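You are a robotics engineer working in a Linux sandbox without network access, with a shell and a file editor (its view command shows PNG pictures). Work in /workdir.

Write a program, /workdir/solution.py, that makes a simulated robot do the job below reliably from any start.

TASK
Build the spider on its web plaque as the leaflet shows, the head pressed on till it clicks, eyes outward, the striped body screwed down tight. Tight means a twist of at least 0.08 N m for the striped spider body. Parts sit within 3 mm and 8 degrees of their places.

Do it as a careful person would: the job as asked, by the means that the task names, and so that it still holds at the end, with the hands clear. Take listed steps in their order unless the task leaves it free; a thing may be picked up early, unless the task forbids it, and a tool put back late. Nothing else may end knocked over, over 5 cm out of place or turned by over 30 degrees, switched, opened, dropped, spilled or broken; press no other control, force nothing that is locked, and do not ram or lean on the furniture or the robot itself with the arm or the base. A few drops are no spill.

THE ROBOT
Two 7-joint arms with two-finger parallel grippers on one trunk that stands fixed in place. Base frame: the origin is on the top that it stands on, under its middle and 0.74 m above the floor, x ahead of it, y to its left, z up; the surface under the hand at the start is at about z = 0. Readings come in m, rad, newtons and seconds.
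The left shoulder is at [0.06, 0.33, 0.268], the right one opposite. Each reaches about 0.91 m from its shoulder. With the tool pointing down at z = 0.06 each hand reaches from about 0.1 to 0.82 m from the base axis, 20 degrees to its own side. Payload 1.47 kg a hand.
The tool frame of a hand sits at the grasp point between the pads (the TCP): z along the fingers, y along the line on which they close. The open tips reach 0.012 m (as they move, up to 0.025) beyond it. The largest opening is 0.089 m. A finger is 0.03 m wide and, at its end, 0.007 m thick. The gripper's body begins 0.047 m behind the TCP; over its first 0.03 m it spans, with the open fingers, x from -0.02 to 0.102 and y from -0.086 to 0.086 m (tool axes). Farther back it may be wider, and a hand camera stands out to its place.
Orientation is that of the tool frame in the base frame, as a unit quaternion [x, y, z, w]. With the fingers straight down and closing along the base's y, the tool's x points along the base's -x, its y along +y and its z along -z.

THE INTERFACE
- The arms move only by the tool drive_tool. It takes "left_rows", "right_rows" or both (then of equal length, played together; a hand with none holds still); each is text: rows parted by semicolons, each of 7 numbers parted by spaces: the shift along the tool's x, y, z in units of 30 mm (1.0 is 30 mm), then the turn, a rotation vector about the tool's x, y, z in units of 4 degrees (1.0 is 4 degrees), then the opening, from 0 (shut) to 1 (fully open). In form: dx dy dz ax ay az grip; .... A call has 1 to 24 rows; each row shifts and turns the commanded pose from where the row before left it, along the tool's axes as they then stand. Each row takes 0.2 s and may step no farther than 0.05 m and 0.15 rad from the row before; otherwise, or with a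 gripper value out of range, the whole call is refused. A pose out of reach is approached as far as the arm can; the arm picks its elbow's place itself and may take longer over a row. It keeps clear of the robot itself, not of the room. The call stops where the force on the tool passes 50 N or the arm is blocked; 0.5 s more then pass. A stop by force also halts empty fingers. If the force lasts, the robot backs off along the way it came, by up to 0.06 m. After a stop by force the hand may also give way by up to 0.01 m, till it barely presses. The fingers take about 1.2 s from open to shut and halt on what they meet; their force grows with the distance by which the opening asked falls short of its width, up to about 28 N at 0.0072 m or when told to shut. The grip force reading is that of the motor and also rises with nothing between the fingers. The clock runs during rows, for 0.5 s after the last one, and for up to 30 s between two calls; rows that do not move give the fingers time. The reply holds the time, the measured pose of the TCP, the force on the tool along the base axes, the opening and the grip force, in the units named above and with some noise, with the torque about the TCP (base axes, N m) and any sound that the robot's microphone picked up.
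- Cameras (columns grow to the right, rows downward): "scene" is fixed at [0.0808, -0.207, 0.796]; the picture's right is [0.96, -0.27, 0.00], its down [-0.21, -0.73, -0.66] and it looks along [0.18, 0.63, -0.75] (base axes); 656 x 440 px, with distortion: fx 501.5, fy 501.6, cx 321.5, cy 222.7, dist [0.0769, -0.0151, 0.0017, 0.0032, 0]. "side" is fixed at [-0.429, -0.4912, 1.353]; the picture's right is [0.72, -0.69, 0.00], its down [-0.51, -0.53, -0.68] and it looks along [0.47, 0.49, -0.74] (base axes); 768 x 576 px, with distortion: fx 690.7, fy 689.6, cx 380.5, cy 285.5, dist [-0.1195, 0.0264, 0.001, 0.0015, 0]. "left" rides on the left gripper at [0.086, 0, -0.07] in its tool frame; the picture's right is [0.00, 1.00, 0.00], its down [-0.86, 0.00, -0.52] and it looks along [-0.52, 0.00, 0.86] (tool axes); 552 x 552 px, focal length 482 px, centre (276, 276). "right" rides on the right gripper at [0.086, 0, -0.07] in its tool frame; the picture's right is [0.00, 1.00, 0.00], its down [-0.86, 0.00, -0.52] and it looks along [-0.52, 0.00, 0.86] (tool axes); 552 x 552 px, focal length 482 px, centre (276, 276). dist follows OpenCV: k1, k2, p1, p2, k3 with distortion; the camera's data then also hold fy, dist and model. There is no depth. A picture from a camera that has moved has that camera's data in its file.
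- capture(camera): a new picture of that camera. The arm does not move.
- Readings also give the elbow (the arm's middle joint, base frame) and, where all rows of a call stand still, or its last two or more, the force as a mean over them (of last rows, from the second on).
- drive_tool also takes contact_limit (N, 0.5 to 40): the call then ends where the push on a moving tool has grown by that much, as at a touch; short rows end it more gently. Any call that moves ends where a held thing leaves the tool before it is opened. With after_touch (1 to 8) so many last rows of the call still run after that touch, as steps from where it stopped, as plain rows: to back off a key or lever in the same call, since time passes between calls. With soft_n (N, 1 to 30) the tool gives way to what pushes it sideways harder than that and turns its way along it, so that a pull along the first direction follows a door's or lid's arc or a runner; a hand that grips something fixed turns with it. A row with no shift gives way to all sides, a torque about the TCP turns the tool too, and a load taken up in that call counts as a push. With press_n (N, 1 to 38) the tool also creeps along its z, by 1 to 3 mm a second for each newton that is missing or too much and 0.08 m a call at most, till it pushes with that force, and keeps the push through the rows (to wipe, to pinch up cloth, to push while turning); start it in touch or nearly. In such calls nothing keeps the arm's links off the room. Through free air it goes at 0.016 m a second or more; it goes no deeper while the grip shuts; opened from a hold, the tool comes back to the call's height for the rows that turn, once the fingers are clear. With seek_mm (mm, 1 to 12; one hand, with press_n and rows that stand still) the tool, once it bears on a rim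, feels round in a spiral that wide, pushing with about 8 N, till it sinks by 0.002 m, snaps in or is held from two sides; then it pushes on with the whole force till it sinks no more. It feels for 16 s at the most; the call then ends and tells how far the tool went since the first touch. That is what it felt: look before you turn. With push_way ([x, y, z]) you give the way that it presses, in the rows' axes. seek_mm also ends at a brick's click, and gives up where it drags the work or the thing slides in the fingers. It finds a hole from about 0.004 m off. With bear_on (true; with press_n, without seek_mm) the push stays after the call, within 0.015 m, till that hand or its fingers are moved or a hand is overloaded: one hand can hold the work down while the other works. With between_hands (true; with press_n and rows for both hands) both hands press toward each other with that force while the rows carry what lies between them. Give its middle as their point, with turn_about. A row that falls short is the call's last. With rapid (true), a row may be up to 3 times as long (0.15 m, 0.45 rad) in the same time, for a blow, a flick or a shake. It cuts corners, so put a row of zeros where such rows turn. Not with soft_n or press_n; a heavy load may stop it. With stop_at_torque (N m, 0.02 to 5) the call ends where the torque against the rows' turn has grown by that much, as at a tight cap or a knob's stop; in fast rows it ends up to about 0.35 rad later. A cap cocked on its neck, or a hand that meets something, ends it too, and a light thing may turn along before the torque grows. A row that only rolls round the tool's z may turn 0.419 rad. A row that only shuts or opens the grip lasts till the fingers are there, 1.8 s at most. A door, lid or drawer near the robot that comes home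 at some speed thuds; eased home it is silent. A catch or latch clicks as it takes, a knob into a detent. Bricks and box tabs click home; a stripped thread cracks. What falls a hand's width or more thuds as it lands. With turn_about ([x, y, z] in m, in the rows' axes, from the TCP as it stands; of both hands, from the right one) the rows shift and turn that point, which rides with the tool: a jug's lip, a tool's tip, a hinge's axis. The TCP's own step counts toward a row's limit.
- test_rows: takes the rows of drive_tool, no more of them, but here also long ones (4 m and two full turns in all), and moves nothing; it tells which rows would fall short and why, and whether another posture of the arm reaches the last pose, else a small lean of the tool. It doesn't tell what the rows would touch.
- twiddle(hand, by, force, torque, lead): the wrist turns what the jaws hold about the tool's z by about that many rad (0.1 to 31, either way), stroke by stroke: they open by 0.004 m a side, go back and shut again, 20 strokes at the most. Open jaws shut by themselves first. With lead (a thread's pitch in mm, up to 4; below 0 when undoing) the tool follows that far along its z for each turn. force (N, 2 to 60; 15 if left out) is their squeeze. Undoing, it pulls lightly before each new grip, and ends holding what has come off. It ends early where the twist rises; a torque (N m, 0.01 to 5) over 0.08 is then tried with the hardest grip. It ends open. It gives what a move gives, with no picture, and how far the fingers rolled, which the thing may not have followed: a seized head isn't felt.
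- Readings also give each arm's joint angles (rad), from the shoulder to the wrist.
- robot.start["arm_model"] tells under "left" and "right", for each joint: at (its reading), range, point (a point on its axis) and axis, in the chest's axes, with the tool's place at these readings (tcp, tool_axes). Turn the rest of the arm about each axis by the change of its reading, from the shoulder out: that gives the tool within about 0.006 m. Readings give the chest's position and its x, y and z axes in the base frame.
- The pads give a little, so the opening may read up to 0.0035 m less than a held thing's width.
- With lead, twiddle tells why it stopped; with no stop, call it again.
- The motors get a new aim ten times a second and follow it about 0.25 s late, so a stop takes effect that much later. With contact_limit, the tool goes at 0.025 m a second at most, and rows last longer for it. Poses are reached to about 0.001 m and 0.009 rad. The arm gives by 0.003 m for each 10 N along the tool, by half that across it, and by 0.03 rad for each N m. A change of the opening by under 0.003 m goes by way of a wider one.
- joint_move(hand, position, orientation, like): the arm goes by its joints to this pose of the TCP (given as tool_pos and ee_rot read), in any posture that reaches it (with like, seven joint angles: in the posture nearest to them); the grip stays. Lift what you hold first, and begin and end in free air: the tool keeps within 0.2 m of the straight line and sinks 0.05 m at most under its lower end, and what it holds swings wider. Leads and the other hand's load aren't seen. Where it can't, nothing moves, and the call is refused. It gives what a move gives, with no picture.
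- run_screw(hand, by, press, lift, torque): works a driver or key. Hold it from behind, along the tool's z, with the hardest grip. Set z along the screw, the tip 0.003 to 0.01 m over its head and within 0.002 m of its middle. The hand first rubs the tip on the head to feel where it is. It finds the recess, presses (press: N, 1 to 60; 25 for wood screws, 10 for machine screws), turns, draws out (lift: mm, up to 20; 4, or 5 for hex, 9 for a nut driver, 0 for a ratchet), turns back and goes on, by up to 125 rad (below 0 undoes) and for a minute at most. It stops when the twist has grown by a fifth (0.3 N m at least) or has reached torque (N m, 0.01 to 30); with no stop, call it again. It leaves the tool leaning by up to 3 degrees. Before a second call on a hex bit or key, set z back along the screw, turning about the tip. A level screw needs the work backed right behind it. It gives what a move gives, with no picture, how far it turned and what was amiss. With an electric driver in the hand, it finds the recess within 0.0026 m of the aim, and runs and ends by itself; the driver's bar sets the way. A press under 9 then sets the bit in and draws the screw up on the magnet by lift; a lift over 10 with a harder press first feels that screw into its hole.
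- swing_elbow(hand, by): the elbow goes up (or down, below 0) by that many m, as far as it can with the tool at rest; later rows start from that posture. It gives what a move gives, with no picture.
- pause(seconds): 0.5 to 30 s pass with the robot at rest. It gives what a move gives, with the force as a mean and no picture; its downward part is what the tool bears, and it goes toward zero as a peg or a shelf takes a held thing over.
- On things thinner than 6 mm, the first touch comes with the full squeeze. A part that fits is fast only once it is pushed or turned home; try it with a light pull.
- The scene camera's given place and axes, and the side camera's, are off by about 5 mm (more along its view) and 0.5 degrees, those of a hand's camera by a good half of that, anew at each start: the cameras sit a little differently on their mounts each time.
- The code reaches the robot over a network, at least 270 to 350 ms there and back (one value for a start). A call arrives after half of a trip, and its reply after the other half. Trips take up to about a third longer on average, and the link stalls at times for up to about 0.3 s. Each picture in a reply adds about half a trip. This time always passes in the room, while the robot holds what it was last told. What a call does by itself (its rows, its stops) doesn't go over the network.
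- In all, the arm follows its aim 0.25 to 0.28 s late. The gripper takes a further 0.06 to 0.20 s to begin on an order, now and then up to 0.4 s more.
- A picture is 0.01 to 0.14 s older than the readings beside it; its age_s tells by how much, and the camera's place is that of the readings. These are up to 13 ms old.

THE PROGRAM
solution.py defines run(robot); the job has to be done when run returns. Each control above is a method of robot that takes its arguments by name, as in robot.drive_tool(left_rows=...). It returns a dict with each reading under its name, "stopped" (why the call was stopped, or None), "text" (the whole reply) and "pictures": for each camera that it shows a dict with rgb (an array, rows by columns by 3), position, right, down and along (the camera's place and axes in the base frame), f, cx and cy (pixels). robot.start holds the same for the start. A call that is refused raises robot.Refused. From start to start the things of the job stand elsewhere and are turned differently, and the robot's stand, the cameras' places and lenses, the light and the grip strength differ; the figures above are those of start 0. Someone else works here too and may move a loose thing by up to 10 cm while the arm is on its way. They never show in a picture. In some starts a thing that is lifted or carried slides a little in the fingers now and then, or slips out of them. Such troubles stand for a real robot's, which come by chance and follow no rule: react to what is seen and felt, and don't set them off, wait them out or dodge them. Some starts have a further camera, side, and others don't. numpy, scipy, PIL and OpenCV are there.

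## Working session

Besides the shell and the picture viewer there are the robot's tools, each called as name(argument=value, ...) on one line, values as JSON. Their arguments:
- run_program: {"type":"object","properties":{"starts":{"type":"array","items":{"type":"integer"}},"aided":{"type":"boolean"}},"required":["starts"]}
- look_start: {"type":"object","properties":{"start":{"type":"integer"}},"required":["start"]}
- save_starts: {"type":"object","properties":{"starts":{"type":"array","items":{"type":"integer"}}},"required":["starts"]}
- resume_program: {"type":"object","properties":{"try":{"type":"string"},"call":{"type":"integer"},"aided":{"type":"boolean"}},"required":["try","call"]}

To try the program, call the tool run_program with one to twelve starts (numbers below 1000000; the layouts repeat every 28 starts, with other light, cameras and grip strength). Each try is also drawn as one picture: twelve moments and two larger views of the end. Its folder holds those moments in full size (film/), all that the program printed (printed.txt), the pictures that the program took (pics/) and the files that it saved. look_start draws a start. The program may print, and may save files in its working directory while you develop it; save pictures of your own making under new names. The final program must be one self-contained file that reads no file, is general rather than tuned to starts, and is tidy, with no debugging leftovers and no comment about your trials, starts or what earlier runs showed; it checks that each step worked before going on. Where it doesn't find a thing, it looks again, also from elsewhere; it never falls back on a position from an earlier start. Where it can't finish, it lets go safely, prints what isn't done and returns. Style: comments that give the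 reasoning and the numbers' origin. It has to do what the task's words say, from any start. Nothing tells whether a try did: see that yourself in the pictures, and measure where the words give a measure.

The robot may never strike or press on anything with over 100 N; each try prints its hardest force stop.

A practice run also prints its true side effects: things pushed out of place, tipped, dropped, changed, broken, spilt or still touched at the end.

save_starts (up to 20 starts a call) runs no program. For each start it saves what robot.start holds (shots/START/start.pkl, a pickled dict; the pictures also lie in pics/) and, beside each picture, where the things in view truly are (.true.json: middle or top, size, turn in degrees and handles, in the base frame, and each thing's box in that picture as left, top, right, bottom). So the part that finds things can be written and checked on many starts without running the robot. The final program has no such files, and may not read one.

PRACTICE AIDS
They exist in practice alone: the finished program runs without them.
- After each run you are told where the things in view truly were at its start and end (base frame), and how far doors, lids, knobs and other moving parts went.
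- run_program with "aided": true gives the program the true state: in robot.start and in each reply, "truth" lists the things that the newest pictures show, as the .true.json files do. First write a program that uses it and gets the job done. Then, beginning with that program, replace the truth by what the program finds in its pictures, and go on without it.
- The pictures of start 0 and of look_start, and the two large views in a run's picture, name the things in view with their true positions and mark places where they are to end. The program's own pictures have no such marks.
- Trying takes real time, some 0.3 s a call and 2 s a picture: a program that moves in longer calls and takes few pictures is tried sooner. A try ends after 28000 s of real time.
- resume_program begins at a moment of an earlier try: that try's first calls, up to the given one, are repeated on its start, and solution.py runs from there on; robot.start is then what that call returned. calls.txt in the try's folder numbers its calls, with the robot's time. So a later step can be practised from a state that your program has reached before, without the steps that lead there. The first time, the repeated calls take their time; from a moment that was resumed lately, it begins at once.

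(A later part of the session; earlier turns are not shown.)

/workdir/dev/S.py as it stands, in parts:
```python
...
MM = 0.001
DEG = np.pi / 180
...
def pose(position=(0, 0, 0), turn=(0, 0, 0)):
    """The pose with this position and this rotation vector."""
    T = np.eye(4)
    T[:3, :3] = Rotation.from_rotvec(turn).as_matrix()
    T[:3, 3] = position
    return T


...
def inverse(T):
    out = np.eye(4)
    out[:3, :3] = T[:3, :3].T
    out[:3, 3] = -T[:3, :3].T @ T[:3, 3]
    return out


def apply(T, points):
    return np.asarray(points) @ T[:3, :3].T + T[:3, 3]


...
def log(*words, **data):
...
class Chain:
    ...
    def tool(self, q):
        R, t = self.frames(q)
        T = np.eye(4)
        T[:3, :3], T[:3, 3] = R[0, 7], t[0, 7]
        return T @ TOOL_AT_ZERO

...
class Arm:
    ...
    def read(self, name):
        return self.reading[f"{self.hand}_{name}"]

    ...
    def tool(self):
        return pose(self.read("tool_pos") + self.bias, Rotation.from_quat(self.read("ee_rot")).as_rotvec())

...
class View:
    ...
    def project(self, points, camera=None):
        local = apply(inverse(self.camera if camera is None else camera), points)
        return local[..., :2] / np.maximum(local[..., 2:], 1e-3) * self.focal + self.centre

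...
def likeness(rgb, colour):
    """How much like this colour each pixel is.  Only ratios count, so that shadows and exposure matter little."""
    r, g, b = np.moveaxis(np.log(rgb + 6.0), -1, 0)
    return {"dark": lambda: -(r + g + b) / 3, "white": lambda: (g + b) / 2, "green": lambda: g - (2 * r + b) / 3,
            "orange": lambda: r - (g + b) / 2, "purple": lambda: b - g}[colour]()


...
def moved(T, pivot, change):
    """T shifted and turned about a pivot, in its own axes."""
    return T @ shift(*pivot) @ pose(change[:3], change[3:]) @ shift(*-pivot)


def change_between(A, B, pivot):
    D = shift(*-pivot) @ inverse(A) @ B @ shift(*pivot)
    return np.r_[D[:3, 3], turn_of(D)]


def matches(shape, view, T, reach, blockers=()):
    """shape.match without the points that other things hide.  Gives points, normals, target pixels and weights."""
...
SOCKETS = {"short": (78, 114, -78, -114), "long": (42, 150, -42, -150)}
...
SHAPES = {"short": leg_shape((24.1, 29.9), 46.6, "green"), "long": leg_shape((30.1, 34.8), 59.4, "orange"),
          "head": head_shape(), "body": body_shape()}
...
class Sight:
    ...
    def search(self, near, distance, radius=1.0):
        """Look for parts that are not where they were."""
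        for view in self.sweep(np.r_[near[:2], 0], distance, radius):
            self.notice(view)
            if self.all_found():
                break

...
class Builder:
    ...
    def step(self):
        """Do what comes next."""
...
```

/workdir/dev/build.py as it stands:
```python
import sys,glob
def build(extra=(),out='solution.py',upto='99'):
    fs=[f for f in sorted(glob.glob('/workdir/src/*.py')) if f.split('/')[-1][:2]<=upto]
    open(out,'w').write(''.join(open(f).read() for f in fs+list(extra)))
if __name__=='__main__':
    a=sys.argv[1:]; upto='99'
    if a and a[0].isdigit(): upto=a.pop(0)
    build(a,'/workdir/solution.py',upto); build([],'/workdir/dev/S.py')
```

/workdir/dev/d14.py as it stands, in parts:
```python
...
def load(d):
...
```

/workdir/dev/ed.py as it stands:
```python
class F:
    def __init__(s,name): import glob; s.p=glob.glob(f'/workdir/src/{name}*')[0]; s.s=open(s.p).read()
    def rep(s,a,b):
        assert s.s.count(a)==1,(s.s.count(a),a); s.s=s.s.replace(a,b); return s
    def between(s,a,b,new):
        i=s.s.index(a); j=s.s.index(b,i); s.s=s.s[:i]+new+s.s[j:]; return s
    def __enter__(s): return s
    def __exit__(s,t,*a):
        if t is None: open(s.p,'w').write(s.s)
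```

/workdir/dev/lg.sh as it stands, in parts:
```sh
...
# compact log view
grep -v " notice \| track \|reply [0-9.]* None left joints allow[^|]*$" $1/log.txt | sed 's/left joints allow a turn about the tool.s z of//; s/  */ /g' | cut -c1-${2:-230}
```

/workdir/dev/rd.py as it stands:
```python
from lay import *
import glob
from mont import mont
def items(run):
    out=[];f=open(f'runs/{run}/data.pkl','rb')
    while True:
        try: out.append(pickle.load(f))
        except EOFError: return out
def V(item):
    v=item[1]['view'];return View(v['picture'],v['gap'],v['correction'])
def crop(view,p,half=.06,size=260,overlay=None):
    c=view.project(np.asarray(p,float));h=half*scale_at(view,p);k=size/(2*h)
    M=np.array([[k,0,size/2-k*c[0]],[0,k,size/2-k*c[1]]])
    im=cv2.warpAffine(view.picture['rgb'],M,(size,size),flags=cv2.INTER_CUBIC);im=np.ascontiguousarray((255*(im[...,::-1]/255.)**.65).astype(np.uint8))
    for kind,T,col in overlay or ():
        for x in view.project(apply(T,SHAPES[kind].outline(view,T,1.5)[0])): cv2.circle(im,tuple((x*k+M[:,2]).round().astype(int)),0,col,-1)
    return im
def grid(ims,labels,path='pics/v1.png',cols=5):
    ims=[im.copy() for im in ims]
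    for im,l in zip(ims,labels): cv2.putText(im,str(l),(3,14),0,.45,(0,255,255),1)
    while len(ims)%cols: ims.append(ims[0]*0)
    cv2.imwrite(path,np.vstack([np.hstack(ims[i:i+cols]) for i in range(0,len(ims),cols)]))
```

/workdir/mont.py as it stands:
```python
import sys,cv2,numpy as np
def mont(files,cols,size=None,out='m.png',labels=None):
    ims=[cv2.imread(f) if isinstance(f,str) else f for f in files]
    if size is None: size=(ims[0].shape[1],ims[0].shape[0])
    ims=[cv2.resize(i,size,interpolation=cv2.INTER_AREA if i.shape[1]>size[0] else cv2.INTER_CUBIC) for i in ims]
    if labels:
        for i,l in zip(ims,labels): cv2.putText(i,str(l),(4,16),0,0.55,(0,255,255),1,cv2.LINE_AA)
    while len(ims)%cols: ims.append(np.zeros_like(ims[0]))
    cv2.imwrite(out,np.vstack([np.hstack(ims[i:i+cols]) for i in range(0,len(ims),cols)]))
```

View /workdir/pics/v1.png

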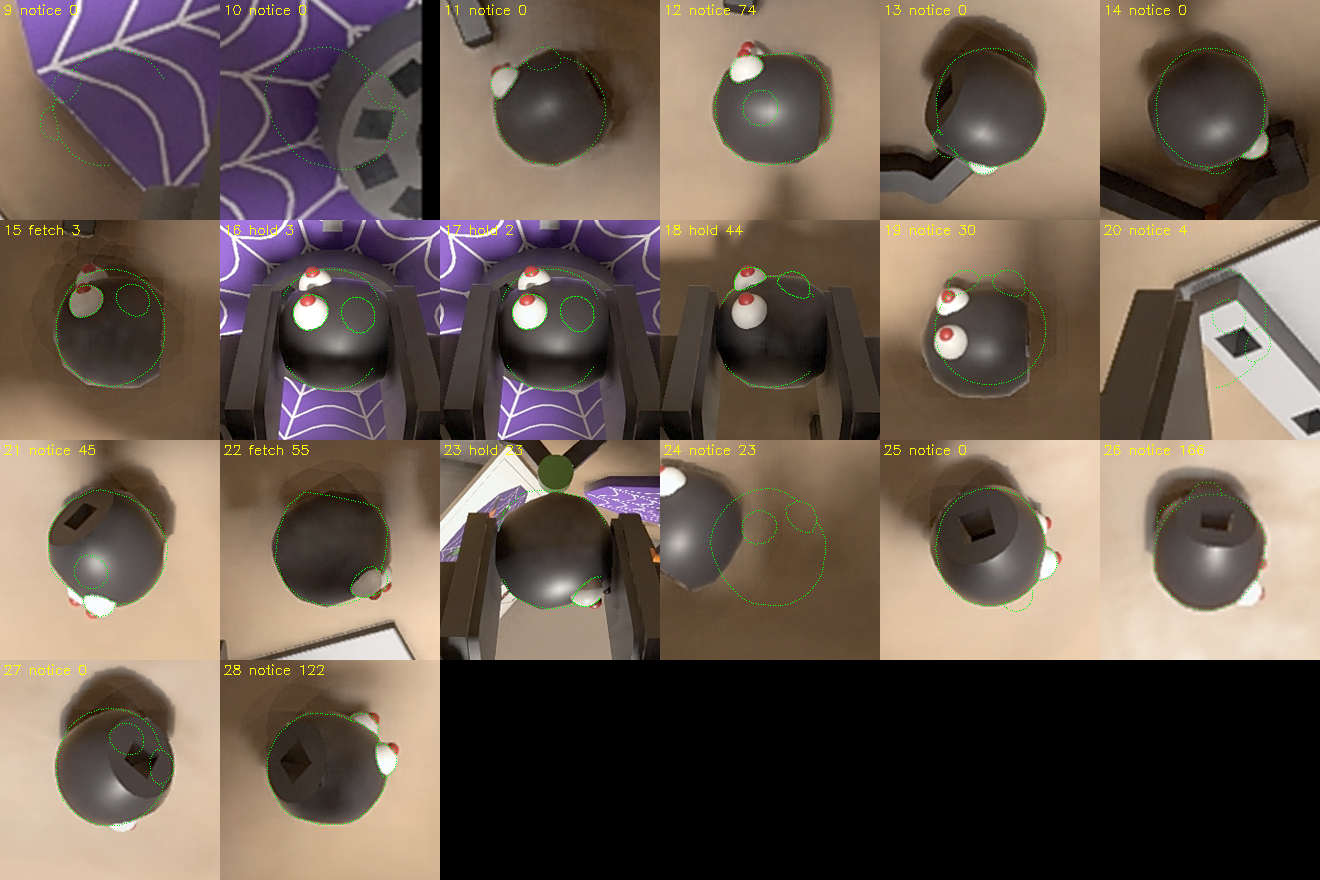

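```bash
cd /workdir; for s in 35 43; do echo == $s; grep -vE "notice" runs/026_start$s/log.txt | sed 's/  */ /g; s/ stopped in row[^[]*/ STOP /; s/ q \[.*change/ chg/; s/cost \[/c[/' | cut -c1-170 | head -$([ $s = 35 ] && echo 75 || echo 62); done
```

```text
== 35
 10 room 0.64 [array([524., 288., 0., 0., 0., 0.]), array([ 516., -312., 0., 0., 0., 0.])]
 48 [0] calibrated [ 1.9 2.9 1.6 0.1 -1.5 4.5] [323.1 295.3 0. 0. 0. 7.7] 0.35
 94 room 0.636 [array([520., 328., 0., 0., 0., -5.]), array([ 516., -312., 0., 0., 0., 0.])]
 137 [5] fetch head [408.6 506.7 0. 0.1 -0. 75.5] c[2.347 8.006] slant 0.08 grasp [ -5. 0. 30. -180. 0. 0.] chg [-1.4 -0.3 0. -0.1 0.2 1.4] 0.796
 140 shut 0.028 [-0.5 -0.7 -0.4 0. -0. -0. ] [-0.3 0.5 1.2]
 154 [6] hold head [ 0.396 -1.194 0.439 -0.031 -1.148 -0.384] 0.656 0.028
 154 [7] track [ 0.4 -1. 0.2 -0.4 -0.3 -0.1] 0.915
 160 [8] track [-0.5 0.2 0.2 -0.2 -0.1 0. ] 0.861
 162 lined up head [ -0.5 -0.4 -15.2 0.2 -0.1 0.1]
 165 lowered 6.276 [-1.2 0.4 2.1]
 168 pushed 5.776 [-9.4 -1.9 23. ] False
 170 pushed 5.276 [-12.4 -2.9 28.6] False
 170 SETBACK it does not go home
 180 [9] hold head [-0.529 -0.088 -0.044 -0.175 -0.044 0.549] 0.655 0.028
 180 [10] track [ 0.7 -0.8 -0.1 0.1 0.1 -0.1] 0.894
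 186 [11] track [-0.4 0.9 0.1 -0.1 -0.1 0. ] 0.857
 189 lined up head [ 0.1 0. -14.9 0.1 -0.1 -0.3]
 193 lowered 6.196 [ 0.8 -2.5 2. ]
 196 pushed 5.896 [-6.9 -3.1 19.6] False
 198 pushed 5.696 [-12.4 -3.3 30.2] False
 198 SETBACK it does not go home
 210 [12] hold head [ 1.193 -0.202 1.231 -0.539 -0.409 0.658] 0.969 0.028
 214 reply 106.1 STOP [0.287 0.055 0.03 ] [ 0.1 0.7 -0.1] 0.028 [ 0.87 0.07 0.01 2.64 -0.03 0.46 -0.01]
 214 set down head [290. 50. 0. 0. 0. -52.1] [-0.1 0.3 -1.7 -0.1 0.1 0. ] [ 0.1 0.7 -0.1]
 256 [14] fetch head [289.4 47.8 0. -0.2 0.1 -51. ] c[2.204 8.654] slant 0.161 grasp [ -5. 0. 30. -180. 0. 0.] chg [-0.1 0.6 0. -0.2 -0.2 -0.1] 0.802
 259 shut 0.027 [-0.6 -0.1 0. 0.2 -0. -0.1] [ 0.6 -0.8 0.1]
 272 [15] hold head [-0.919 -1.161 -0.12 -0.02 -0.044 -1.108] 0.683 0.027
 273 [16] track [ 1.1 -0.5 -0.1 0.2 0.1 -0.1] 0.916
 278 [17] track [-0.1 0.5 0.1 -0.1 -0.1 -0. ] 0.836
 280 lined up head [ 0.1 0.2 -15.8 0.2 -0.1 -0.2]
 283 lowered 6.098 [-0.5 -0.2 3. ]
 285 pushed 5.798 [-9.1 -0.9 20.7] False
 288 pushed 5.598 [-14.8 -1.3 30.5] False
 288 SETBACK it does not go home
 295 [18] hold head [ 0.096 -0.105 0.077 -0.285 -0.75 0.44 ] 0.691 0.027
 295 [19] track [ 0.5 -1.2 0. 0.1 0.1 -0.2] 0.932
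 300 [20] hold head [ 0.435 0.136 0.374 0.217 -0.353 -0.547] 0.73 0.027
 300 [21] track [-0.1 0.2 -0.1 -0. 0. -0. ] 0.915
 304 [22] track [-0.4 0.4 0.2 -0.1 -0.1 0. ] 0.85
 305 lined up head [ -0.3 0.4 -15.5 -0. 0.1 0.1]
 308 lowered 6.307 [-1.5 -0.8 3.1]
 310 pushed 5.907 [-8.6 -0.7 20.8] False
 312 pushed 5.807 [-12.7 0.1 28.4] False
 312 SETBACK it does not go home
 323 [23] hold head [-0.055 -0.216 0.558 -0.405 1.686 0.817] 0.768 0.027
 328 reply 180.9 STOP [0.201 0.055 0.03 ] [0.5 0.3 0.1] 0.027 [ 0.93 -0.08 0.18 2.84 0.03 0.38 -0.34]
 328 set down head [200. 50. 0. 0. -0. -82.] [ 0.2 -0.1 -0.9 -0.1 0. -0.1] [0.5 0.3 0.1]
 372 [25] fetch head [199.2 47.3 0. -0.2 -0.2 -80.4] c[2.334 8.687] slant 0.232 grasp [ -5. 0. 30. -180. 0. 0.] chg [-0.9 1. 0.1 0. -0.3 -1.3] 0.872
 375 shut 0.028 [-0. 0.2 0.6 -0.1 0.1 0.2] [ 0.2 -0.3 0.4]
 384 [26] hold head [-1.837 -1.214 0.935 -0.275 1.774 0.62 ] 0.711 0.028
 384 [27] track [ 0.9 -1.5 -0.4 0.2 0.1 -0.3] 0.913
 388 [28] track [-0.4 0.8 0.1 -0. 0. -0. ] 0.882
 390 lined up head [ 0. 0. -14.6 -0.2 0.1 -0.1]
 394 lowered 7.448 [-1.4 0. 3.2]
 396 pushed 5.448 [-8.4 -1. 20.7] False
 399 pushed 5.048 [-9.7 -0.6 25.5] False
 399 SETBACK it does not go home
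 408 [29] hold head [ 0.67 0.17 0.023 0.354 0.054 -0.12 ] 0.683 0.028
 409 [30] track [ 1.2 -0.7 -0.1 0.1 -0. -0.6] 0.944
 414 [31] track [-0.4 0.5 0.4 -0.1 0. 0. ] 0.87
 415 lined up head [ 0.1 -0.1 -15.5 -0.1 -0.1 -0. ]
 419 lowered 7.633 [-0.7 0.4 3.2]
 421 pushed 5.533 [-7.8 0.1 17.9] False
 424 pushed 5.133 [-10.4 -0.5 26.3] False
 424 SETBACK it does not go home
 437 [32] hold head [-0.924 -0.23 -0.771 -0.403 0.942 1.085] 0.686 0.028
 443 reply 251.5 STOP [0.248 0.017 0.029] [ 0.2 0.5 -0.7] 0.028 [ 0.96 0.09 0.06 2.6 0.05 0.48 -2.59]
 443 set down head [245. 20. 0. 0. 0. 157.5] [-0.1 -0.4 0.8 0.1 -0.3 -0.1] [ 0.2 0.5 -0.7]
 474 [34] fetch head [242.6 20.8 0. 0.3 0. 158.6] c[2.38 7.461] slant 0.204 grasp [ -5. 0. 30. -180. 0. 0.] chg [-0.2 0.4 0. -0. -0.3 -0.5] 0.743
 477 shut 0.028 [ 0. -0.5 0.1 0.2 0.1 0.2] [0. 0.2 1.1]
 484 [35] hold head [-1.811 -1.148 -0.036 -0.614 1.312 -0.365] 0.645 0.028
 484 [36] track [ 0.9 -0.8 -0.2 0. -0. -0.4] 0.901
 489 [37] track [-0.4 0.8 0.1 -0. 0. -0. ] 0.876
 490 lined up head [ 0.7 -0.1 -14.6 0.1 0. -0.3]
 493 lowered 5.914 [ 0. -1. 2.9]
== 43
 4 room 0.592 [array([472., 324., 0., 0., 0., -1.])]
 28 [0] calibrated [-1.6 0.6 -4.9 0.1 -0. -0.1] [273.8 263.2 0. 0. 0. 26.4] 0.192
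 127 room 0.592 [array([468., 324., 0., 0., 0., -2.])]
 169 [8] fetch head [ 412.9 308.4 0. -0.2 0.1 -114.8] c[3.163 7.461] slant 15.133 grasp [ -2.5 0. 29.4 178.5 -0. 23.5] chg [-0.6 0.1 0. -0. 0. -0.6] 0.77
 174 shut 0.028 [-0.2 0.5 -0.6 -0.5 -0.1 -0. ] [ 0.1 -1.2 -1.1]
 181 [9] hold head [-0.418 -0.243 -0.781 0.251 1.208 -0.018] 0.807 0.028
 181 [10] track [-0.2 0.1 0.1 0. 0. -0. ] 0.978
 186 [11] track [ 0.1 -0.4 0. -0. -0. 0. ] 0.908
 188 lined up head [ 4.3 -0.3 -15.2 0.2 0.1 0.1]
 191 lowered 4.915 [-0.3 -0.2 3.3]
 194 reply 89.0 None heard: snap [0.229 0.266 0.036] [-6.3 2.2 21.9] 0.028 [ 0.44 -0.35 -0.17 3. 0.01 0.77 -2.92]
 194 pushed -1.885 [-6.3 2.2 21.9] True
 194 pushed -1.885 [-6.3 2.2 21.9] True
 199 [12] track [0.5 0.5 0. 0. 0. 0.2] 1.0
 200 check 0 [ 0.24 -0.291 -0.871 -0.37 -1.475 0.675] 0.869
 223 [14] fetch short [ 56.9 235.1 1.1 0.7 1.1 -37.9] c[5.031 8.16 ] slant 31.222 grasp [ 39.4 0. 42.4 -0. -150. -0. ] chg [-0.2 0.4 -0.3 -0.3 -0.3 -0.1] 0.79
 227 shut 0.013 [-0.2 -0.7 0.2 -0. -0. -0.1] [-0.2 0.8 0.2]
 236 refused [ 1.056 -0.749 -0.063 2.868 0.136 1.531 -2.822] [ 1. -0.61 -0.03 2.8 -0.14 1.39 -0.18] [0.026] rows: [ 0.369 -0.725 0.594 2.798 0.168 1.398 -0.526]
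 248 other posture [ 0.377 -0.721 0.583 2.798 0.161 1.395 -0.524] [ 1. -0.61 -0.03 2.8 -0.14 1.39 -0.18]
 252 refused [ 0.38 -0.787 0.517 2.693 0.12 1.564 -0.557] [ 0.93 -0.34 0. 2.79 -0.46 1.07 2.54] [0.015] rows: [-0.293 -1.106 1.356 2.774 0.638 1.174 1.605]
 271 [15] hold short [-3.289 0.216 6.36 -0.533 -4.017 0.031] 0.491 0.013
 272 [16] track [ 0.4 0. -0.2 -0. -0. -0. ] 1.0
 275 reply 154.2 STOP [0.257 0.198 0.061] [-0.3 0.4 0.8] 0.013 [-0.37 -1.05 1.57 2.76 0.69 1.06 1.69]
 275 SETBACK something is in the way
 286 [17] hold short [ 0.482 0.108 -9.893 0.284 6.72 0.225] 0.792 0.013
 287 [18] track [-0.2 0.3 -0.1 0. 0. 0. ] 0.993
 292 [19] track [-0.1 -0.2 0.3 -0. -0. -0. ] 0.996
 293 lined up short [ 6.9 -0.1 -13.5 -0.3 -0. -0.2]
 296 lowered -0.003 [-0.5 -0.1 -0.1]
 298 pushed -2.203 [-1.6 0. 5.9] False
 303 [20] track [ 0.1 -0.2 -0.3 0. 0. 0. ] 0.997
 303 check 1 [ 0.26 -0.027 0.576 0.725 -1.585 0.339] 0.711
 342 [22] fetch short [223.9 -16.1 0.7 -0.3 0.8 11.7] c[0.506 6.213] slant 0.822 grasp [ 31.1 0. 48.4 0. 180. 0. ] chg [ 0.6 -0.1 -0.6 0.1 -1.6 -0.1] 0.744
 348 shut 0.013 [ 0.8 -0.6 -1. -0. -0.1 -0.2] [-0.3 0.6 0.7]
 361 [23] hold short [ 0.278 0.18 -3.256 0.112 -4.107 0.054] 0.972 0.013
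 362 [24] track [ 0.3 -0. -0.1 0. -0. -0. ] 0.995
 366 [25] track [-0.4 -0.2 0.6 0. 0. 0. ] 0.984
 367 lined up short [ 1.3 -0.3 -14.1 0. 0.1 0. ]
 372 lowered 2.198 [-1.3 0.6 3. ]
 374 pushed 2.098 [-2.2 0.6 5.6] False
 380 [26] track [ 0.4 -0.4 -0.5 -0. -0. -0. ] 0.995
 380 check 2 [ 0.829 -0.166 -0.445 -0.007 -3.981 0.142] 0.814
 422 [28] fetch short [ 343.9 -13.3 0.6 0.6 0.6 -126.8] c[3.237 6.254] slant 14.368 grasp [ 26.1 0. 49.6 0. 165. 0. ] chg [ 0.6 -0. -0.5 0.2 -1.9 -0.2] 0.993
 425 shut 0.013 [ 0.2 -0. -0.4 -0.1 0.2 0. ] [-0.9 0.7 0.4]
 433 [29] hold short [ 1.521 0.151 -0.801 -0.724 -2.757 -0.532] 0.94 0.013
 433 [30] track [ 0. 0.7 0.1 -0. 0. -0. ] 0.981
 437 [31] track [-0.1 0.1 0.1 -0. 0. 0. ] 0.981
 439 lined up short [ -3.4 0.5 -13.7 -0.2 -0.2 0.1]
 442 lowered 10.1 [-0.1 -0.1 2.8]
 447 reply 268.6 STOP [-0.0004, 0.0013, -0.0093]|stopped in row 3 (left hand): it sank and bears again, or is held from two sides; the commanded pose is now the measured 
 447 sought 0.7 [-0.1 0.6 -0.2]
 450 pushed 0.4 [-2.1 0.1 6. ] False
 455 [32] track [-0.3 0. 0. 0. 0. -0.1] 0.981
 455 check 3 [ 1.006 -0.209 -0.096 -0.389 -6.804 -1.075] 0.642
 499 [34] fetch short [475.5 47.7 0.5 0.4 0.4 -26.3] c[0.768 6.394] slant 0.59 grasp [ 31.1 0. 48.4 0. 180. 0. ] chg [ 0.6 -0.1 -0.4 -0.1 -1. 0.4] 0.707
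 503 shut 0.013 [-0. 0.8 0.2 0.2 -0.5 -0.1] [-0.5 0.9 -0.2]
 519 [35] hold short [-10.627 0.779 2.726 -0.933 -23.269 1.303] 0.551 0.013
 519 [36] track [ 0.4 -0.2 0.1 0. -0. 0. ] 0.995
 524 [37] track [-0.1 0.1 0.3 0. -0. 0. ] 0.956
 525 lined up short [ 6.1 0.5 -14.2 -0. 0.3 0.1]
 529 lowered 13.341 [-0.2 0.3 3.5]
 537 reply 328.2 STOP [-0.0002, 0.0015, 0.0]|stopped in row 3 (left hand): it sank and bears again, or is held from two sides; the commanded pose is now the measured one 
```

```bash
cd /workdir/dev; cat > t9.py <<'E'
from rd import *
import os
os.chdir('/workdir')
ims=[];lab=[]
for run,ns in (('026_start43',(15,17,23,35,38)),('026_start41',(49,)),('026_start37',(52,55))):
  it=items(run)
  for n in ns:
    d=it[n][1]
    if 'T' not in d: print(run,n,it[n][0]);continue
    v=V(it[n]);T=d['T']
    ims.append(crop(v,apply(T,[.022,0,.018]),.04,320,[(d['kind'],T,(0,255,0))]));lab.append(f'{run[-2:]} {n} {it[n][0]}')
grid(ims,lab,cols=4)
E
python3 t9.py; cd ..;  grep -vE "notice|track" runs/026_start37/log.txt | sed 's/  */ /g; s/ stopped in row[^[]*/ STOP /; s/ q \[.*change/ chg/; s/cost \[/c[/' | cut -c1-170 | tail -22 | head -12; cat runs/026_start35/calls.txt | head -20 | cut -c1-150; ls runs/026_start35/pics | head -20
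```

```text
 644 [46] hold long [ 0.939 0.353 -0.711 -0.163 7.091 0.814] 0.889 0.013
 650 lined up long [ -0.5 0.1 -15.6 0.1 0.1 -0.2]
 654 lowered 3.102 [-1.6 0. 3.2]
 656 pushed 2.902 [-3.5 0.4 6.2] False
 661 check 5 [ 1.121 0.527 -0.978 -0.872 0.296 -0.307] 0.722
 688 [51] fetch long [131.4 224.9 0.3 -0.1 0.3 48.9] c[10.474 9.318] slant 32.567 grasp [ 26.9 0. 54.3 0. 150. 0. ] chg [ 0.3 0.4 -0.1 1.1 -0.2 0.6] 0.713
 692 shut 0.013 [ 0.2 -0.5 0.1 0.2 -0. -0.2] [ 0. -0.5 0.3]
 711 [52] hold long [ 2.009 0.265 -1.658 -0.273 -7.169 0.684] 0.815 0.013
 717 lined up long [ -5.9 -0.3 -14.8 0.1 -0. 0.2]
 721 lowered 11.811 [-0.2 -0.5 4.3]
 743 reply 490.2 None the left tool went since the first touch: [0.0025, 0.0048, -0.0038] [0.374 0.268 0.073] [-0.3 -0.4 0. ] 0.013 [ 2.52 0.5 -2.13 2.93 1.46 0.46 1.7 ]
 743 sought 8.011 [-0.3 -0.4 0. ]
1 2.9 s joint_move
2 4.9 s drive_tool
3 7.3 s joint_move
4 7.7 s capture
5 10.9 s joint_move
6 11.3 s capture
7 14.7 s joint_move
8 15.0 s capture
9 19.4 s joint_move
10 19.7 s capture
11 26.8 s joint_move
12 27.1 s capture
13 34.2 s joint_move
14 34.6 s capture
15 43.0 s drive_tool
16 44.6 s joint_move
17 45.0 s capture
18 48.1 s drive_tool
19 49.8 s drive_tool
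20 51.5 s drive_tool
000_left.json
000_left.png
000_right.json
000_right.png
000_scene.json
000_scene.png
000_side.json
000_side.png
005_left.json
005_left.png
007_left.json
007_left.png
010_left.json
010_left.png
012_left.json
012_left.png
015_left.json
015_left.png
018_left.json
018_left.png
```

View /workdir/pics/v1.png

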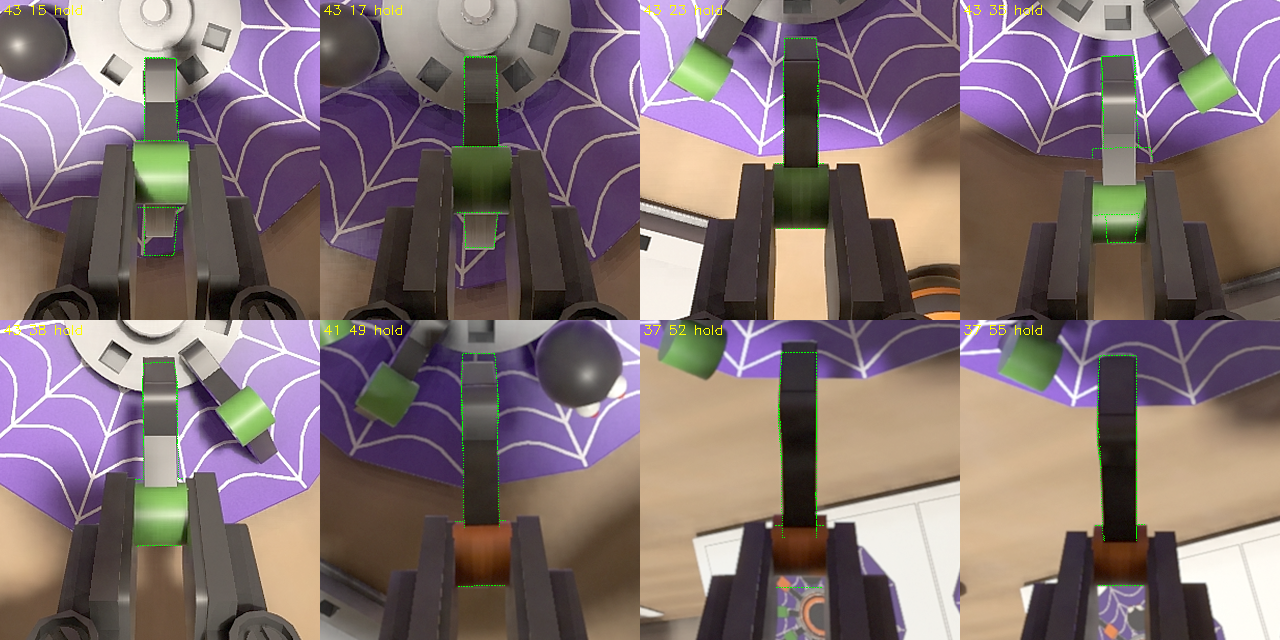

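```bash
cd /workdir/dev; cat > holds.py <<'E'
# all logged in-hand views with the pose that was expected
from rd import *
import os,re
os.chdir('/workdir')
out=[]
for r in sorted(glob.glob('runs/02[1-9]_*')+glob.glob('runs/03*_*')):
    run=r[5:]
    if not os.path.exists(r+'/data.pkl'): continue
    it=items(run);L=open(r+'/log.txt').read().splitlines()
    for i,l in enumerate(L):
        m=re.search(r'\[(\d+)\] hold (\w+) \[([^\]]*)\] (\S+) (\S+)',l)
        if not m: continue
        n=int(m[1]);kind=m[2];ch=np.array(m[3].split(),float)/np.r_[[1000]*3,[1/DEG]*3]
        T=it[n][1]['T'];prior=T@inverse(moved(np.eye(4),SHAPES[kind].pivot,ch))
        low=next((re.search(r'lowered (\S+)',x)[1] for x in L[i+1:i+7] if 'lowered' in x),None)
        prev=next((x for x in L[i-1::-1] if ' hold ' in x or ' shut ' in x),'')
        out.append(dict(run=run,n=n,kind=kind,view=it[n][1]['view'],T=T,prior=prior,share=float(m[4]),low=low and float(low),first=' shut ' in prev))
pickle.dump(out,open('dev/holds.pkl','wb'));print(len(out),{k:sum(o['kind']==k for o in out) for k in SHAPES})
for k in ('short','long','head','body'):
    C=np.array([change_between(o['prior'],o['T'],SHAPES[k].pivot)*np.r_[[1000]*3,[1/DEG]*3] for o in out if o['kind']==k and o['first'] and o['share']>.8])
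    print(k,len(C),np.percentile(C,[5,50,95],axis=0).round(1).tolist())
print([(o['run'],o['n'],o['share'],o['low']) for o in out if o['kind'] in SOCKETS and o['low'] and o['low']>5])
E
python3 holds.py
```

```text
268 {'short': 91, 'long': 71, 'head': 82, 'body': 24}
short 57 [[-0.9, -0.3, -3.3, -0.8, -2.8, -0.6], [0.4, 0.1, -0.6, -0.0, -0.1, 0.1], [2.2, 0.6, 1.1, 0.6, 2.9, 1.0]]
long 46 [[-1.0, -0.4, -3.4, -1.2, -4.8, -0.8], [0.2, 0.0, -0.6, -0.1, 0.1, 0.0], [2.0, 0.3, 0.7, 1.2, 5.4, 1.0]]
head 34 [[-1.2, -1.3, -1.4, -0.7, -2.5, -1.9], [-0.1, -0.1, -0.2, 0.0, 0.8, 0.2], [2.1, 0.7, 2.5, 0.5, 2.4, 1.5]]
body 24 [[-1.2, -0.6, -1.3, -0.4, -0.5, -0.3], [0.1, -0.1, -0.3, 0.1, 0.1, -0.1], [0.7, 0.6, 1.4, 0.6, 0.6, 0.1]]
[('023_start12', 26, 0.964, 10.651), ('023_start12', 32, 0.953, 11.871), ('023_start12', 39, 0.824, 7.088), ('023_start12', 42, 0.787, 5.89), ('023_start12', 61, 0.926, 10.843), ('023_start15', 30, 0.892, 11.051), ('023_start15', 36, 0.43, 15.088), ('023_start15', 44, 0.968, 10.51), ('023_start15', 56, 0.943, 9.257), ('023_start3', 41, 0.908, 6.753), ('023_start3', 59, 0.936, 13.916), ('023_start5', 26, 0.506, 9.28), ('023_start5', 48, 0.966, 7.834), ('024_start1', 18, 0.965, 11.283), ('024_start1', 31, 0.502, 9.258), ('024_start1', 37, 0.614, 9.011), ('024_start17', 14, 0.962, 11.778), ('024_start17', 20, 0.962, 9.122), ('024_start17', 22, 0.949, 9.122), ('024_start17', 34, 0.754, 14.266), ('024_start17', 40, 0.899, 11.242), ('024_start17', 47, 0.945, 9.076), ('024_start17', 53, 0.934, 10.641), ('024_start17', 59, 0.868, 13.69), ('024_start5', 21, 0.518, 9.316), ('024_start5', 35, 0.937, 7.701), ('024_start8', 16, 0.907, 10.351), ('024_start8', 22, 0.929, 9.865), ('024_start8', 28, 0.916, 9.753), ('024_start8', 46, 0.759, 15.855), ('024_start8', 52, 0.879, 10.757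), ('026_start31', 13, 0.94, 11.401), ('026_start31', 19, 0.77, 10.921), ('026_start31', 31, 0.777, 9.174), ('026_start31', 43, 0.465, 9.214), ('026_start31', 49, 0.97, 9.573), ('026_start32', 38, 1.0, 10.429), ('026_start32', 54, 0.479, 11.204), ('026_start32', 78, 0.741, 10.905), ('026_start34', 20, 0.446, 9.472), ('026_start34', 32, 0.966, 11.393), ('026_start34', 56, 0.796, 11.14), ('026_start35', 52, 0.902, 11.751), ('026_start37', 22, 0.857, 7.606), ('026_start37', 34, 0.508, 10.063), ('026_start37', 52, 0.815, 11.811), ('026_start37', 55, 0.952, 10.603), ('026_start38', 14, 0.958, 9.011), ('026_start38', 20, 0.939, 9.783), ('026_start40', 25, 0.934, 11.203), ('026_start40', 31, 0.971, 11.151), ('026_start41', 12, 0.944, 8.544), ('026_start41', 18, 0.794, 11.337), ('026_start41', 24, 0.88, 9.056), ('026_start41', 31, 0.907, 9.661), ('026_start41', 37, 0.971, 10.415), ('026_start41', 43, 0.895, 14.4), ('026_start41', 49, 0.555, 14.274), ('026_start43', 29, 0.94, 10.1), ('026_start43', 35, 0.551, 13.341), ('026_start43', 38, 0.657, 10.567), ('026_start54', 25, 0.465, 9.94), ('026_start54', 39, 0.922, 10.713), ('026_start54', 51, 0.975, 10.747)]
```

```bash
cd /workdir/dev; cat > e2.py <<'E'
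from ed import F
with F('30') as f:
    f.rep('''            "orange": lambda: r - (g + b) / 2, "purple": lambda: b - g}[colour]()
''','''            "orange": lambda: r - (g + b) / 2, "purple": lambda: b - g,
            "grey": lambda: -np.ptp([r, g, b], axis=0)}[colour]()
''')
    f.rep('''        for colour in set(colours):
            like = likeness(rgb[colours == colour], colour)
            step[colours == colour, 4:-4] = like[:, :-8] - like[:, 8:]
''','''        for colour in set(colours):       # where a flat dark face mirrors a lamp, it is light grey
            like = np.array([likeness(rgb[colours == colour], c) for c in {"glossy": ("dark", "grey")}.get(colour, [colour])])
            step[colours == colour, 4:-4] = np.max(like[..., :-8] - like[..., 8:], 0)
''')
    f.rep('''def fit(shape, views, T,''','''def agreement(shape, view, T):
    """The share of the outline that fits, with a leg's few cross edges counting as much as its long sides."""
    points, normals, at, weight = matches(shape, view, T, 2)
    fits = (np.abs(np.sum((view.project(apply(T, points)) - at) * normals, 1)) < 1) * np.minimum(2 * weight, 1)
    return float(fits @ np.sum(normals @ np.linalg.inv(normals.T @ normals + np.eye(2)) * normals, 1) / 2)


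def fit(shape, views, T,''')
with F('35') as f:
    f.rep('''-4, 4)) * MM, "dark")''','''-4, 4)) * MM, "glossy")''')
E
python3 e2.py; cd ..; python3 dev/build.py; cd dev; cat > t10.py <<'E'
from rd import *
import os,time
os.chdir('/workdir')
H=[o for o in pickle.load(open('dev/holds.pkl','rb')) if o['kind'] in SOCKETS and o['first']]
U=np.r_[[1000]*3,[1/DEG]*3]
def new(kind,view,T):
    shape=SHAPES[kind];out=[]
    for pitch,reach in product((0,-7,7,-14,14),(9,24)):
        G=moved(T,shape.pivot,[0,0,0,0,pitch*DEG,0])
        R,_=fit(shape,[view],G,[.003,.001,.003,.02,.12,.02],(reach,reach/2,4,2.5,2))
        c=change_between(T,R,shape.pivot);a=agreement(shape,view,R)
        out.append((a-np.linalg.norm(c[:3])*12-np.linalg.norm(c[3:])*.3,a,R))
    return max(out,key=lambda x:x[0])
res=[]
for i,o in enumerate(H):
    if i%2!=int(sys.argv[1]): continue
    v=V((0,o));sh=SHAPES[o['kind']]
    if abs(v.gap-.013)>.0013: continue
    t=time.time();s,a,R=new(o['kind'],v,o['prior'])
    res.append((i,a,R))
    d=change_between(o['T'],R,sh.pivot)*U;peg=np.linalg.norm(o['T'][:3,3]-R[:3,3])*1000
    if a<.75 or peg>.7: print(i,o['run'],o['n'],f"old {o['share']:.2f}/{agreement(sh,v,o['T']):.2f} new {a:.2f} peg {peg:.1f} low {o['low']}",(change_between(o['prior'],R,sh.pivot)*U)[[0,2,4]].round(1),'old',(change_between(o['prior'],o['T'],sh.pivot)*U)[[0,2,4]].round(1),f'{time.time()-t:.1f}s',flush=True)
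pickle.dump(res,open(f'dev/res{sys.argv[1]}.pkl','wb'));print(len(res),np.percentile([r[1] for r in res],[5,25,50,75]))
E
(OMP_NUM_THREADS=1 python3 t10.py 0 > o0.txt & OMP_NUM_THREADS=1 python3 t10.py 1 > o1.txt; wait); cat o0.txt o1.txt | sort -n
```

```text
4 023_start12 39 old 0.82/0.76 new 0.90 peg 8.3 low 7.088 [-0.2 -6.   6.9] old [-1.2 -3.8 -6.2] 0.9s
7 023_start12 61 old 0.93/0.96 new 0.96 peg 0.8 low 10.843 [ 0.5 -0.4 -1.8] old [ 1.2 -0.8  0.2] 0.9s
8 023_start12 67 old 0.89/0.86 new 0.88 peg 1.9 low 1.873 [-0.2 -0.4 -3. ] old [ 1.2 -1.1  1.2] 1.2s
11 023_start15 30 old 0.89/0.92 new 0.93 peg 0.8 low 11.051 [ 0.2  0.4 -1.1] old [0.9 0.  1.2] 0.9s
12 023_start15 36 old 0.43/0.44 new 0.94 peg 6.2 low 15.088 [-0.6 -1.1 -3.9] old [-3.1  0.7  1.2] 1.0s
15 023_start15 56 old 0.94/0.90 new 0.95 peg 3.0 low 9.257 [ 3.6 -2.9  5.5] old [ 1.6 -1.7 -0.9] 1.4s
18 023_start3 34 old 0.67/0.83 new 0.83 peg 0.9 low 1.812 [-0.8  0.5  0.8] old [-1.1  0.5  1.8] 1.6s
21 023_start3 53 old 0.40/0.87 new 0.96 peg 4.4 low -0.048 [ 0.1 -0.3  3.9] old [ 0.6 -0.7 -0.9] 1.8s
22 023_start3 59 old 0.94/0.95 new 0.98 peg 3.4 low 13.916 [0.1 0.6 0.6] old [0.4 0.2 5.5] 1.4s
25 023_start5 21 old 0.51/0.59 new 0.93 peg 19.3 low None [-0.  -0.1 -2.2] old [ 5.3 -6.  39.2] 1.6s
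26 023_start5 26 old 0.51/0.49 new 0.94 peg 2.0 low 9.28 [-1.   1.3 -2. ] old [-6.2  2.8 -7.5] 1.5s
38 024_start1 43 old 0.94/0.92 new 0.94 peg 1.7 low 1.28 [ 0.4 -2.4 -0.4] old [ 0.3 -2.2  1.4] 1.5s
44 024_start12 26 old 0.96/0.95 new 0.97 peg 0.9 low -0.22 [ 0.8 -0.1  4.1] old [0.3 0.2 1.9] 1.6s
45 024_start12 32 old 0.95/0.91 new 0.91 peg 0.9 low 0.139 [-0.3  0.2  0.8] old [ 0.2 -0.1  2.9] 1.6s
48 024_start12 53 old 0.93/0.95 new 0.97 peg 1.4 low 0.18 [-0.3 -0.   0.3] old [-0.3  0.  -1.4] 1.6s
51 024_start12 102 old 0.71/0.73 new 0.86 peg 19.0 low None [-1.5 -1.9 -0.1] old [ -3.8  -5.2 -12. ] 1.9s
53 024_start17 20 old 0.96/0.95 new 0.93 peg 1.4 low 9.122 [0.1 0.7 1.4] old [ 0.3  0.6 -0.3] 1.7s
54 024_start17 28 old 0.89/0.92 new 0.94 peg 1.6 low -1.665 [0.6 0.1 2.4] old [ 0.6 -0.   0.1] 1.6s
55 024_start17 34 old 0.75/0.81 new 0.95 peg 5.3 low 14.266 [-0.1  1.2  1.6] old [-0.4  1.5  9.1] 1.5s
56 024_start17 40 old 0.90/0.88 new 0.96 peg 1.9 low 11.242 [ 3.7 -2.3  5.6] old [ 2.7 -1.8  1.9] 1.7s
57 024_start17 47 old 0.94/0.85 new 0.85 peg 1.4 low 9.076 [ 0.  -2.7 -0.3] old [-0.7 -2.1 -3.2] 1.7s
59 024_start17 59 old 0.87/0.87 new 0.94 peg 3.4 low 13.69 [ 0.4 -0.5 -0.2] old [ 0.9 -0.9  4.8] 1.8s
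62 024_start5 27 old 0.94/0.89 new 0.90 peg 2.6 low 2.016 [-0.3 -1.7 -1.5] old [ 0.3 -2.   3.4] 1.6s
69 024_start8 16 old 0.91/0.92 new 0.96 peg 1.1 low 10.351 [ 0.4 -3.3 -0.1] old [ 0.1 -2.9 -2.6] 1.8s
70 024_start8 22 old 0.93/0.88 new 0.94 peg 1.2 low 9.865 [ 1.8 -2.   0.5] old [ 1.8 -2.  -1.3] 1.5s
70 [0.832 0.901 0.932 0.948]
71 024_start8 28 old 0.92/0.95 new 0.96 peg 1.4 low 9.753 [-0.3 -1.5 -0.6] old [-0.3 -1.5 -2.8] 1.8s
72 024_start8 34 old 0.80/0.69 new 0.86 peg 0.7 low -0.334 [ 0.8 -1.  -1. ] old [ 0.8 -0.9 -2.2] 1.5s
72 [0.881 0.915 0.939 0.961]
74 024_start8 46 old 0.76/0.76 new 0.90 peg 7.2 low 15.855 [ 1.4  0.3 -1.8] old [ 1.8 -0.2  7.9] 1.8s
75 024_start8 52 old 0.88/0.90 new 0.95 peg 1.4 low 10.757 [-0.4 -0.7 -0.1] old [-0.1 -1.  -1.3] 1.5s
76 024_start8 58 old 0.87/0.91 new 0.94 peg 1.4 low 0.069 [-0.6 -0.6 -0.1] old [-0.3 -1.   2.3] 1.6s
78 025_start0 28 old 0.95/0.86 new 0.96 peg 1.0 low 0.323 [-0.6 -1.6  0.2] old [-0.8 -1.4 -1.6] 1.6s
80 025_start0 41 old 0.88/0.92 new 0.93 peg 1.2 low 0.861 [-0.4  0.8  0.5] old [-0.1  0.5  2.5] 1.6s
85 026_start31 19 old 0.77/0.88 new 0.89 peg 1.5 low 10.921 [ 0.2  0.3 -2.9] old [ 1.4 -0.5  1.3] 1.8s
86 026_start31 25 old 0.61/0.81 new 0.88 peg 0.7 low 1.041 [0.1 0.4 0.9] old [0.4 0.4 0.2] 1.5s
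89 026_start31 43 old 0.47/0.93 new 0.95 peg 5.1 low 9.214 [ 0.2 -0.5  5.9] old [ 0.  -0.4 -0.7] 1.5s
91 026_start31 55 old 0.54/0.91 new 0.93 peg 3.2 low -0.138 [ 1.  -2.3  6.5] old [-0.5 -1.  -0. ] 1.6s
96 026_start32 66 old 0.94/0.96 new 0.95 peg 1.5 low -0.833 [1.2 0.1 2.2] old [1.2 0.1 0.3] 1.8s
97 026_start32 72 old 0.96/0.89 new 0.45 peg 16.8 low -0.483 [ 3.4 -0.2  3. ] old [  2.1 -12.4  -5.2] 1.6s
98 026_start32 78 old 0.74/0.91 new 0.94 peg 1.6 low 10.905 [ 0.5 -0.1  1.2] old [ 0.6 -0.2 -0.6] 1.6s
99 026_start32 84 old 0.86/0.90 new 0.95 peg 2.0 low 2.53 [ 2.2 -0.1  6.2] old [1.4 0.3 2.7] 1.9s
101 026_start34 20 old 0.45/0.65 new 0.91 peg 13.2 low 9.472 [ 1.7 -0.5 -2.1] old [  5.1  -3.9 -14.7] 1.5s
108 026_start35 45 old 0.92/0.93 new 0.94 peg 1.1 low None [ 2.8 -1.7  5.2] old [ 2.5 -1.5  3. ] 1.8s
109 026_start37 22 old 0.86/0.81 new 0.87 peg 2.5 low 7.606 [-2.1 -2.1 -1.1] old [-0.8 -4.1 -1.2] 1.6s
113 026_start37 46 old 0.89/0.93 new 0.95 peg 3.3 low 3.102 [ 0.6 -0.5  2.5] old [ 0.9 -0.7  7.1] 1.6s
114 026_start37 52 old 0.81/0.55 new 0.95 peg 2.5 low 11.811 [ 2.6 -4.9 -3.1] old [ 2.  -1.7 -7.2] 1.8s
115 026_start38 14 old 0.96/0.90 new 0.94 peg 1.3 low 9.011 [ 0.7 -0.6 -0.1] old [ 1.  -0.8 -1.7] 1.5s
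116 026_start38 20 old 0.94/0.89 new 0.90 peg 1.0 low 9.783 [ 1.  -1.8  0.5] old [ 0.8 -1.7 -1.4] 1.6s
117 026_start38 26 old 0.92/0.90 new 0.92 peg 0.7 low 0.573 [ 2.8  0.5 -1. ] old [ 2.7  0.5 -0.1] 1.6s
122 026_start38 56 old 0.67/0.91 new 0.89 peg 8.0 low 0.132 [ 0.7 -0.   8.3] old [ 0.6  0.1 -2. ] 1.6s
123 026_start39 51 old 0.93/0.89 new 0.90 peg 1.6 low 1.575 [ 0.4 -0.9 -1. ] old [ 0.7 -1.   2. ] 1.6s
127 026_start40 19 old 0.83/0.89 new 0.94 peg 0.9 low 0.819 [-0.2 -3.7 -2.7] old [-0.3 -3.4 -4.5] 1.5s
128 026_start40 25 old 0.93/0.84 new 0.91 peg 1.9 low 11.203 [ 2.9 -1.5  5.8] old [ 1.8 -0.8  1. ] 1.6s
130 026_start41 12 old 0.94/0.92 new 0.94 peg 1.5 low 8.544 [ 1.8 -1.8  1.5] old [ 1.5 -1.5 -1.4] 1.5s
132 026_start41 24 old 0.88/0.92 new 0.91 peg 1.3 low 9.056 [ 1.6 -2.7  0.2] old [ 1. -2. -3.] 1.5s
135 026_start41 43 old 0.90/0.82 new 0.92 peg 6.1 low 14.4 [ 1.3 -1.5 -0.3] old [ 0.7 -1.   6.3] 1.5s
136 026_start41 49 old 0.56/0.91 new 0.89 peg 4.7 low 14.274 [-0.4 -0.5 -0.1] old [ 0.2 -1.1  6.8] 1.6s
137 026_start43 15 old 0.49/0.55 new 0.78 peg 5.8 low None [-2.2 -1.6  2.2] old [-3.3  6.4 -4. ] 1.5s
138 026_start43 23 old 0.97/0.96 new 0.92 peg 0.7 low 2.198 [ 1.  -4.1 -1.4] old [ 0.3 -3.3 -4.1] 1.6s
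139 026_start43 29 old 0.94/0.95 new 0.93 peg 1.4 low 10.1 [ 1.1 -0.6 -1.3] old [ 1.5 -0.8 -2.8] 1.5s
140 026_start43 35 old 0.55/0.62 new 0.96 peg 4.8 low 13.341 [ 0.4  0.3 -1.1] old [-10.6   2.7 -23.3] 1.4s
141 026_start54 13 old 0.66/0.78 new 0.90 peg 2.9 low -0.125 [-0.6 -1.9 -5.6] old [-0.  -5.6 -2.7] 1.5s
145 026_start54 39 old 0.92/0.83 new 0.98 peg 1.4 low 10.713 [ 0.2 -0.3  1. ] old [ 0.1 -0.3 -0.9] 1.4s
```

```bash
cd /workdir/dev; cat > e2.py <<'E'
s=open('holds.py').read()
s=s.replace("        out.append(dict(","""        nxt=[]
        for x in L[i+1:]:
            if ' hold ' in x or ' shut ' in x or 'SETBACK' in x: break
            nxt.append(x)
        pushed=next((float(re.search(r'pushed (\\S+)',x)[1]) for x in nxt if 'pushed' in x),None) if any('check' in x for x in nxt) else None
        shut=np.array(re.search(r'\\[([^\\]]*)\\]',prev)[1].split(),float) if ' shut ' in prev else None
        out.append(dict(pushed=pushed,shut=shut,""").replace("print([(o['run']","0 and print([(o['run']")
open('holds.py','w').write(s)
E
python3 e2.py; python3 holds.py >/dev/null; cat > t11.py <<'E'
from rd import *
import os,time
os.chdir('/workdir')
H=[o for o in pickle.load(open('dev/holds.pkl','rb')) if o['kind'] in SOCKETS and o['first']]
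res=dict((i,R) for k in (0,1) for i,a,R in pickle.load(open(f'dev/res{k}.pkl','rb')))
E={}
for i,o in enumerate(H):
    if o['pushed'] is None or i not in res: continue
    v=V((0,o));sh=SHAPES[o['kind']]
    s=o['shut'];P=v.tool@inverse(pose(s[:3]/1000,s[3:]*DEG))@inverse(v.tool)@o['prior']
    c={'old':o['T'],'prior':o['prior'],'prior+shut':P,'new':res[i]}
    for name,sp in (('t1',[.001,.001,.001,.02,.02,.02]),('t.5',[.0005,.001,.0005,.02,.01,.02]),('t2p',[.002,.001,.002,.02,.01,.02]),('t.3',[.0003,.001,.0003,.02,.006,.02])):
        c[name]=fit(sh,[v],P,sp,(9,6,4,2.5,2))[0]
    for k,T in c.items():
        # true peg height in the old estimate's frame is -pushed
        E.setdefault(k,[]).append(o['pushed']+apply(inverse(o['T']),T[:3,3])[2]*1000)
for k,e in E.items():
    e=np.array(e);print(k,len(e),np.percentile(e,[2,10,25,50,75,90,98]).round(1),'mad',(1.48*np.median(abs(e-np.median(e)))).round(2))
E
python3 t11.py
```

```text
old 131 [-1.8 -1.2 -0.7 -0.2  0.4  0.9  2.5] mad 0.77
prior 131 [-2.8 -1.5 -0.9  0.3  1.1  2.5  6.7] mad 1.61
prior+shut 131 [-2.4 -1.3 -0.7  0.1  1.   2.   6.2] mad 1.26
new 131 [-1.9 -1.2 -0.6 -0.1  0.6  1.2  4.2] mad 0.92
t1 131 [-1.7 -1.  -0.7 -0.1  0.4  1.1  3.3] mad 0.83
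t.5 131 [-1.7 -1.  -0.5 -0.1  0.7  1.2  5.5] mad 0.87
t2p 131 [-1.7 -1.2 -0.7 -0.2  0.3  1.   2.5] mad 0.81
t.3 131 [-1.8 -1.1 -0.5  0.1  0.9  1.8  6. ] mad 1.02
```

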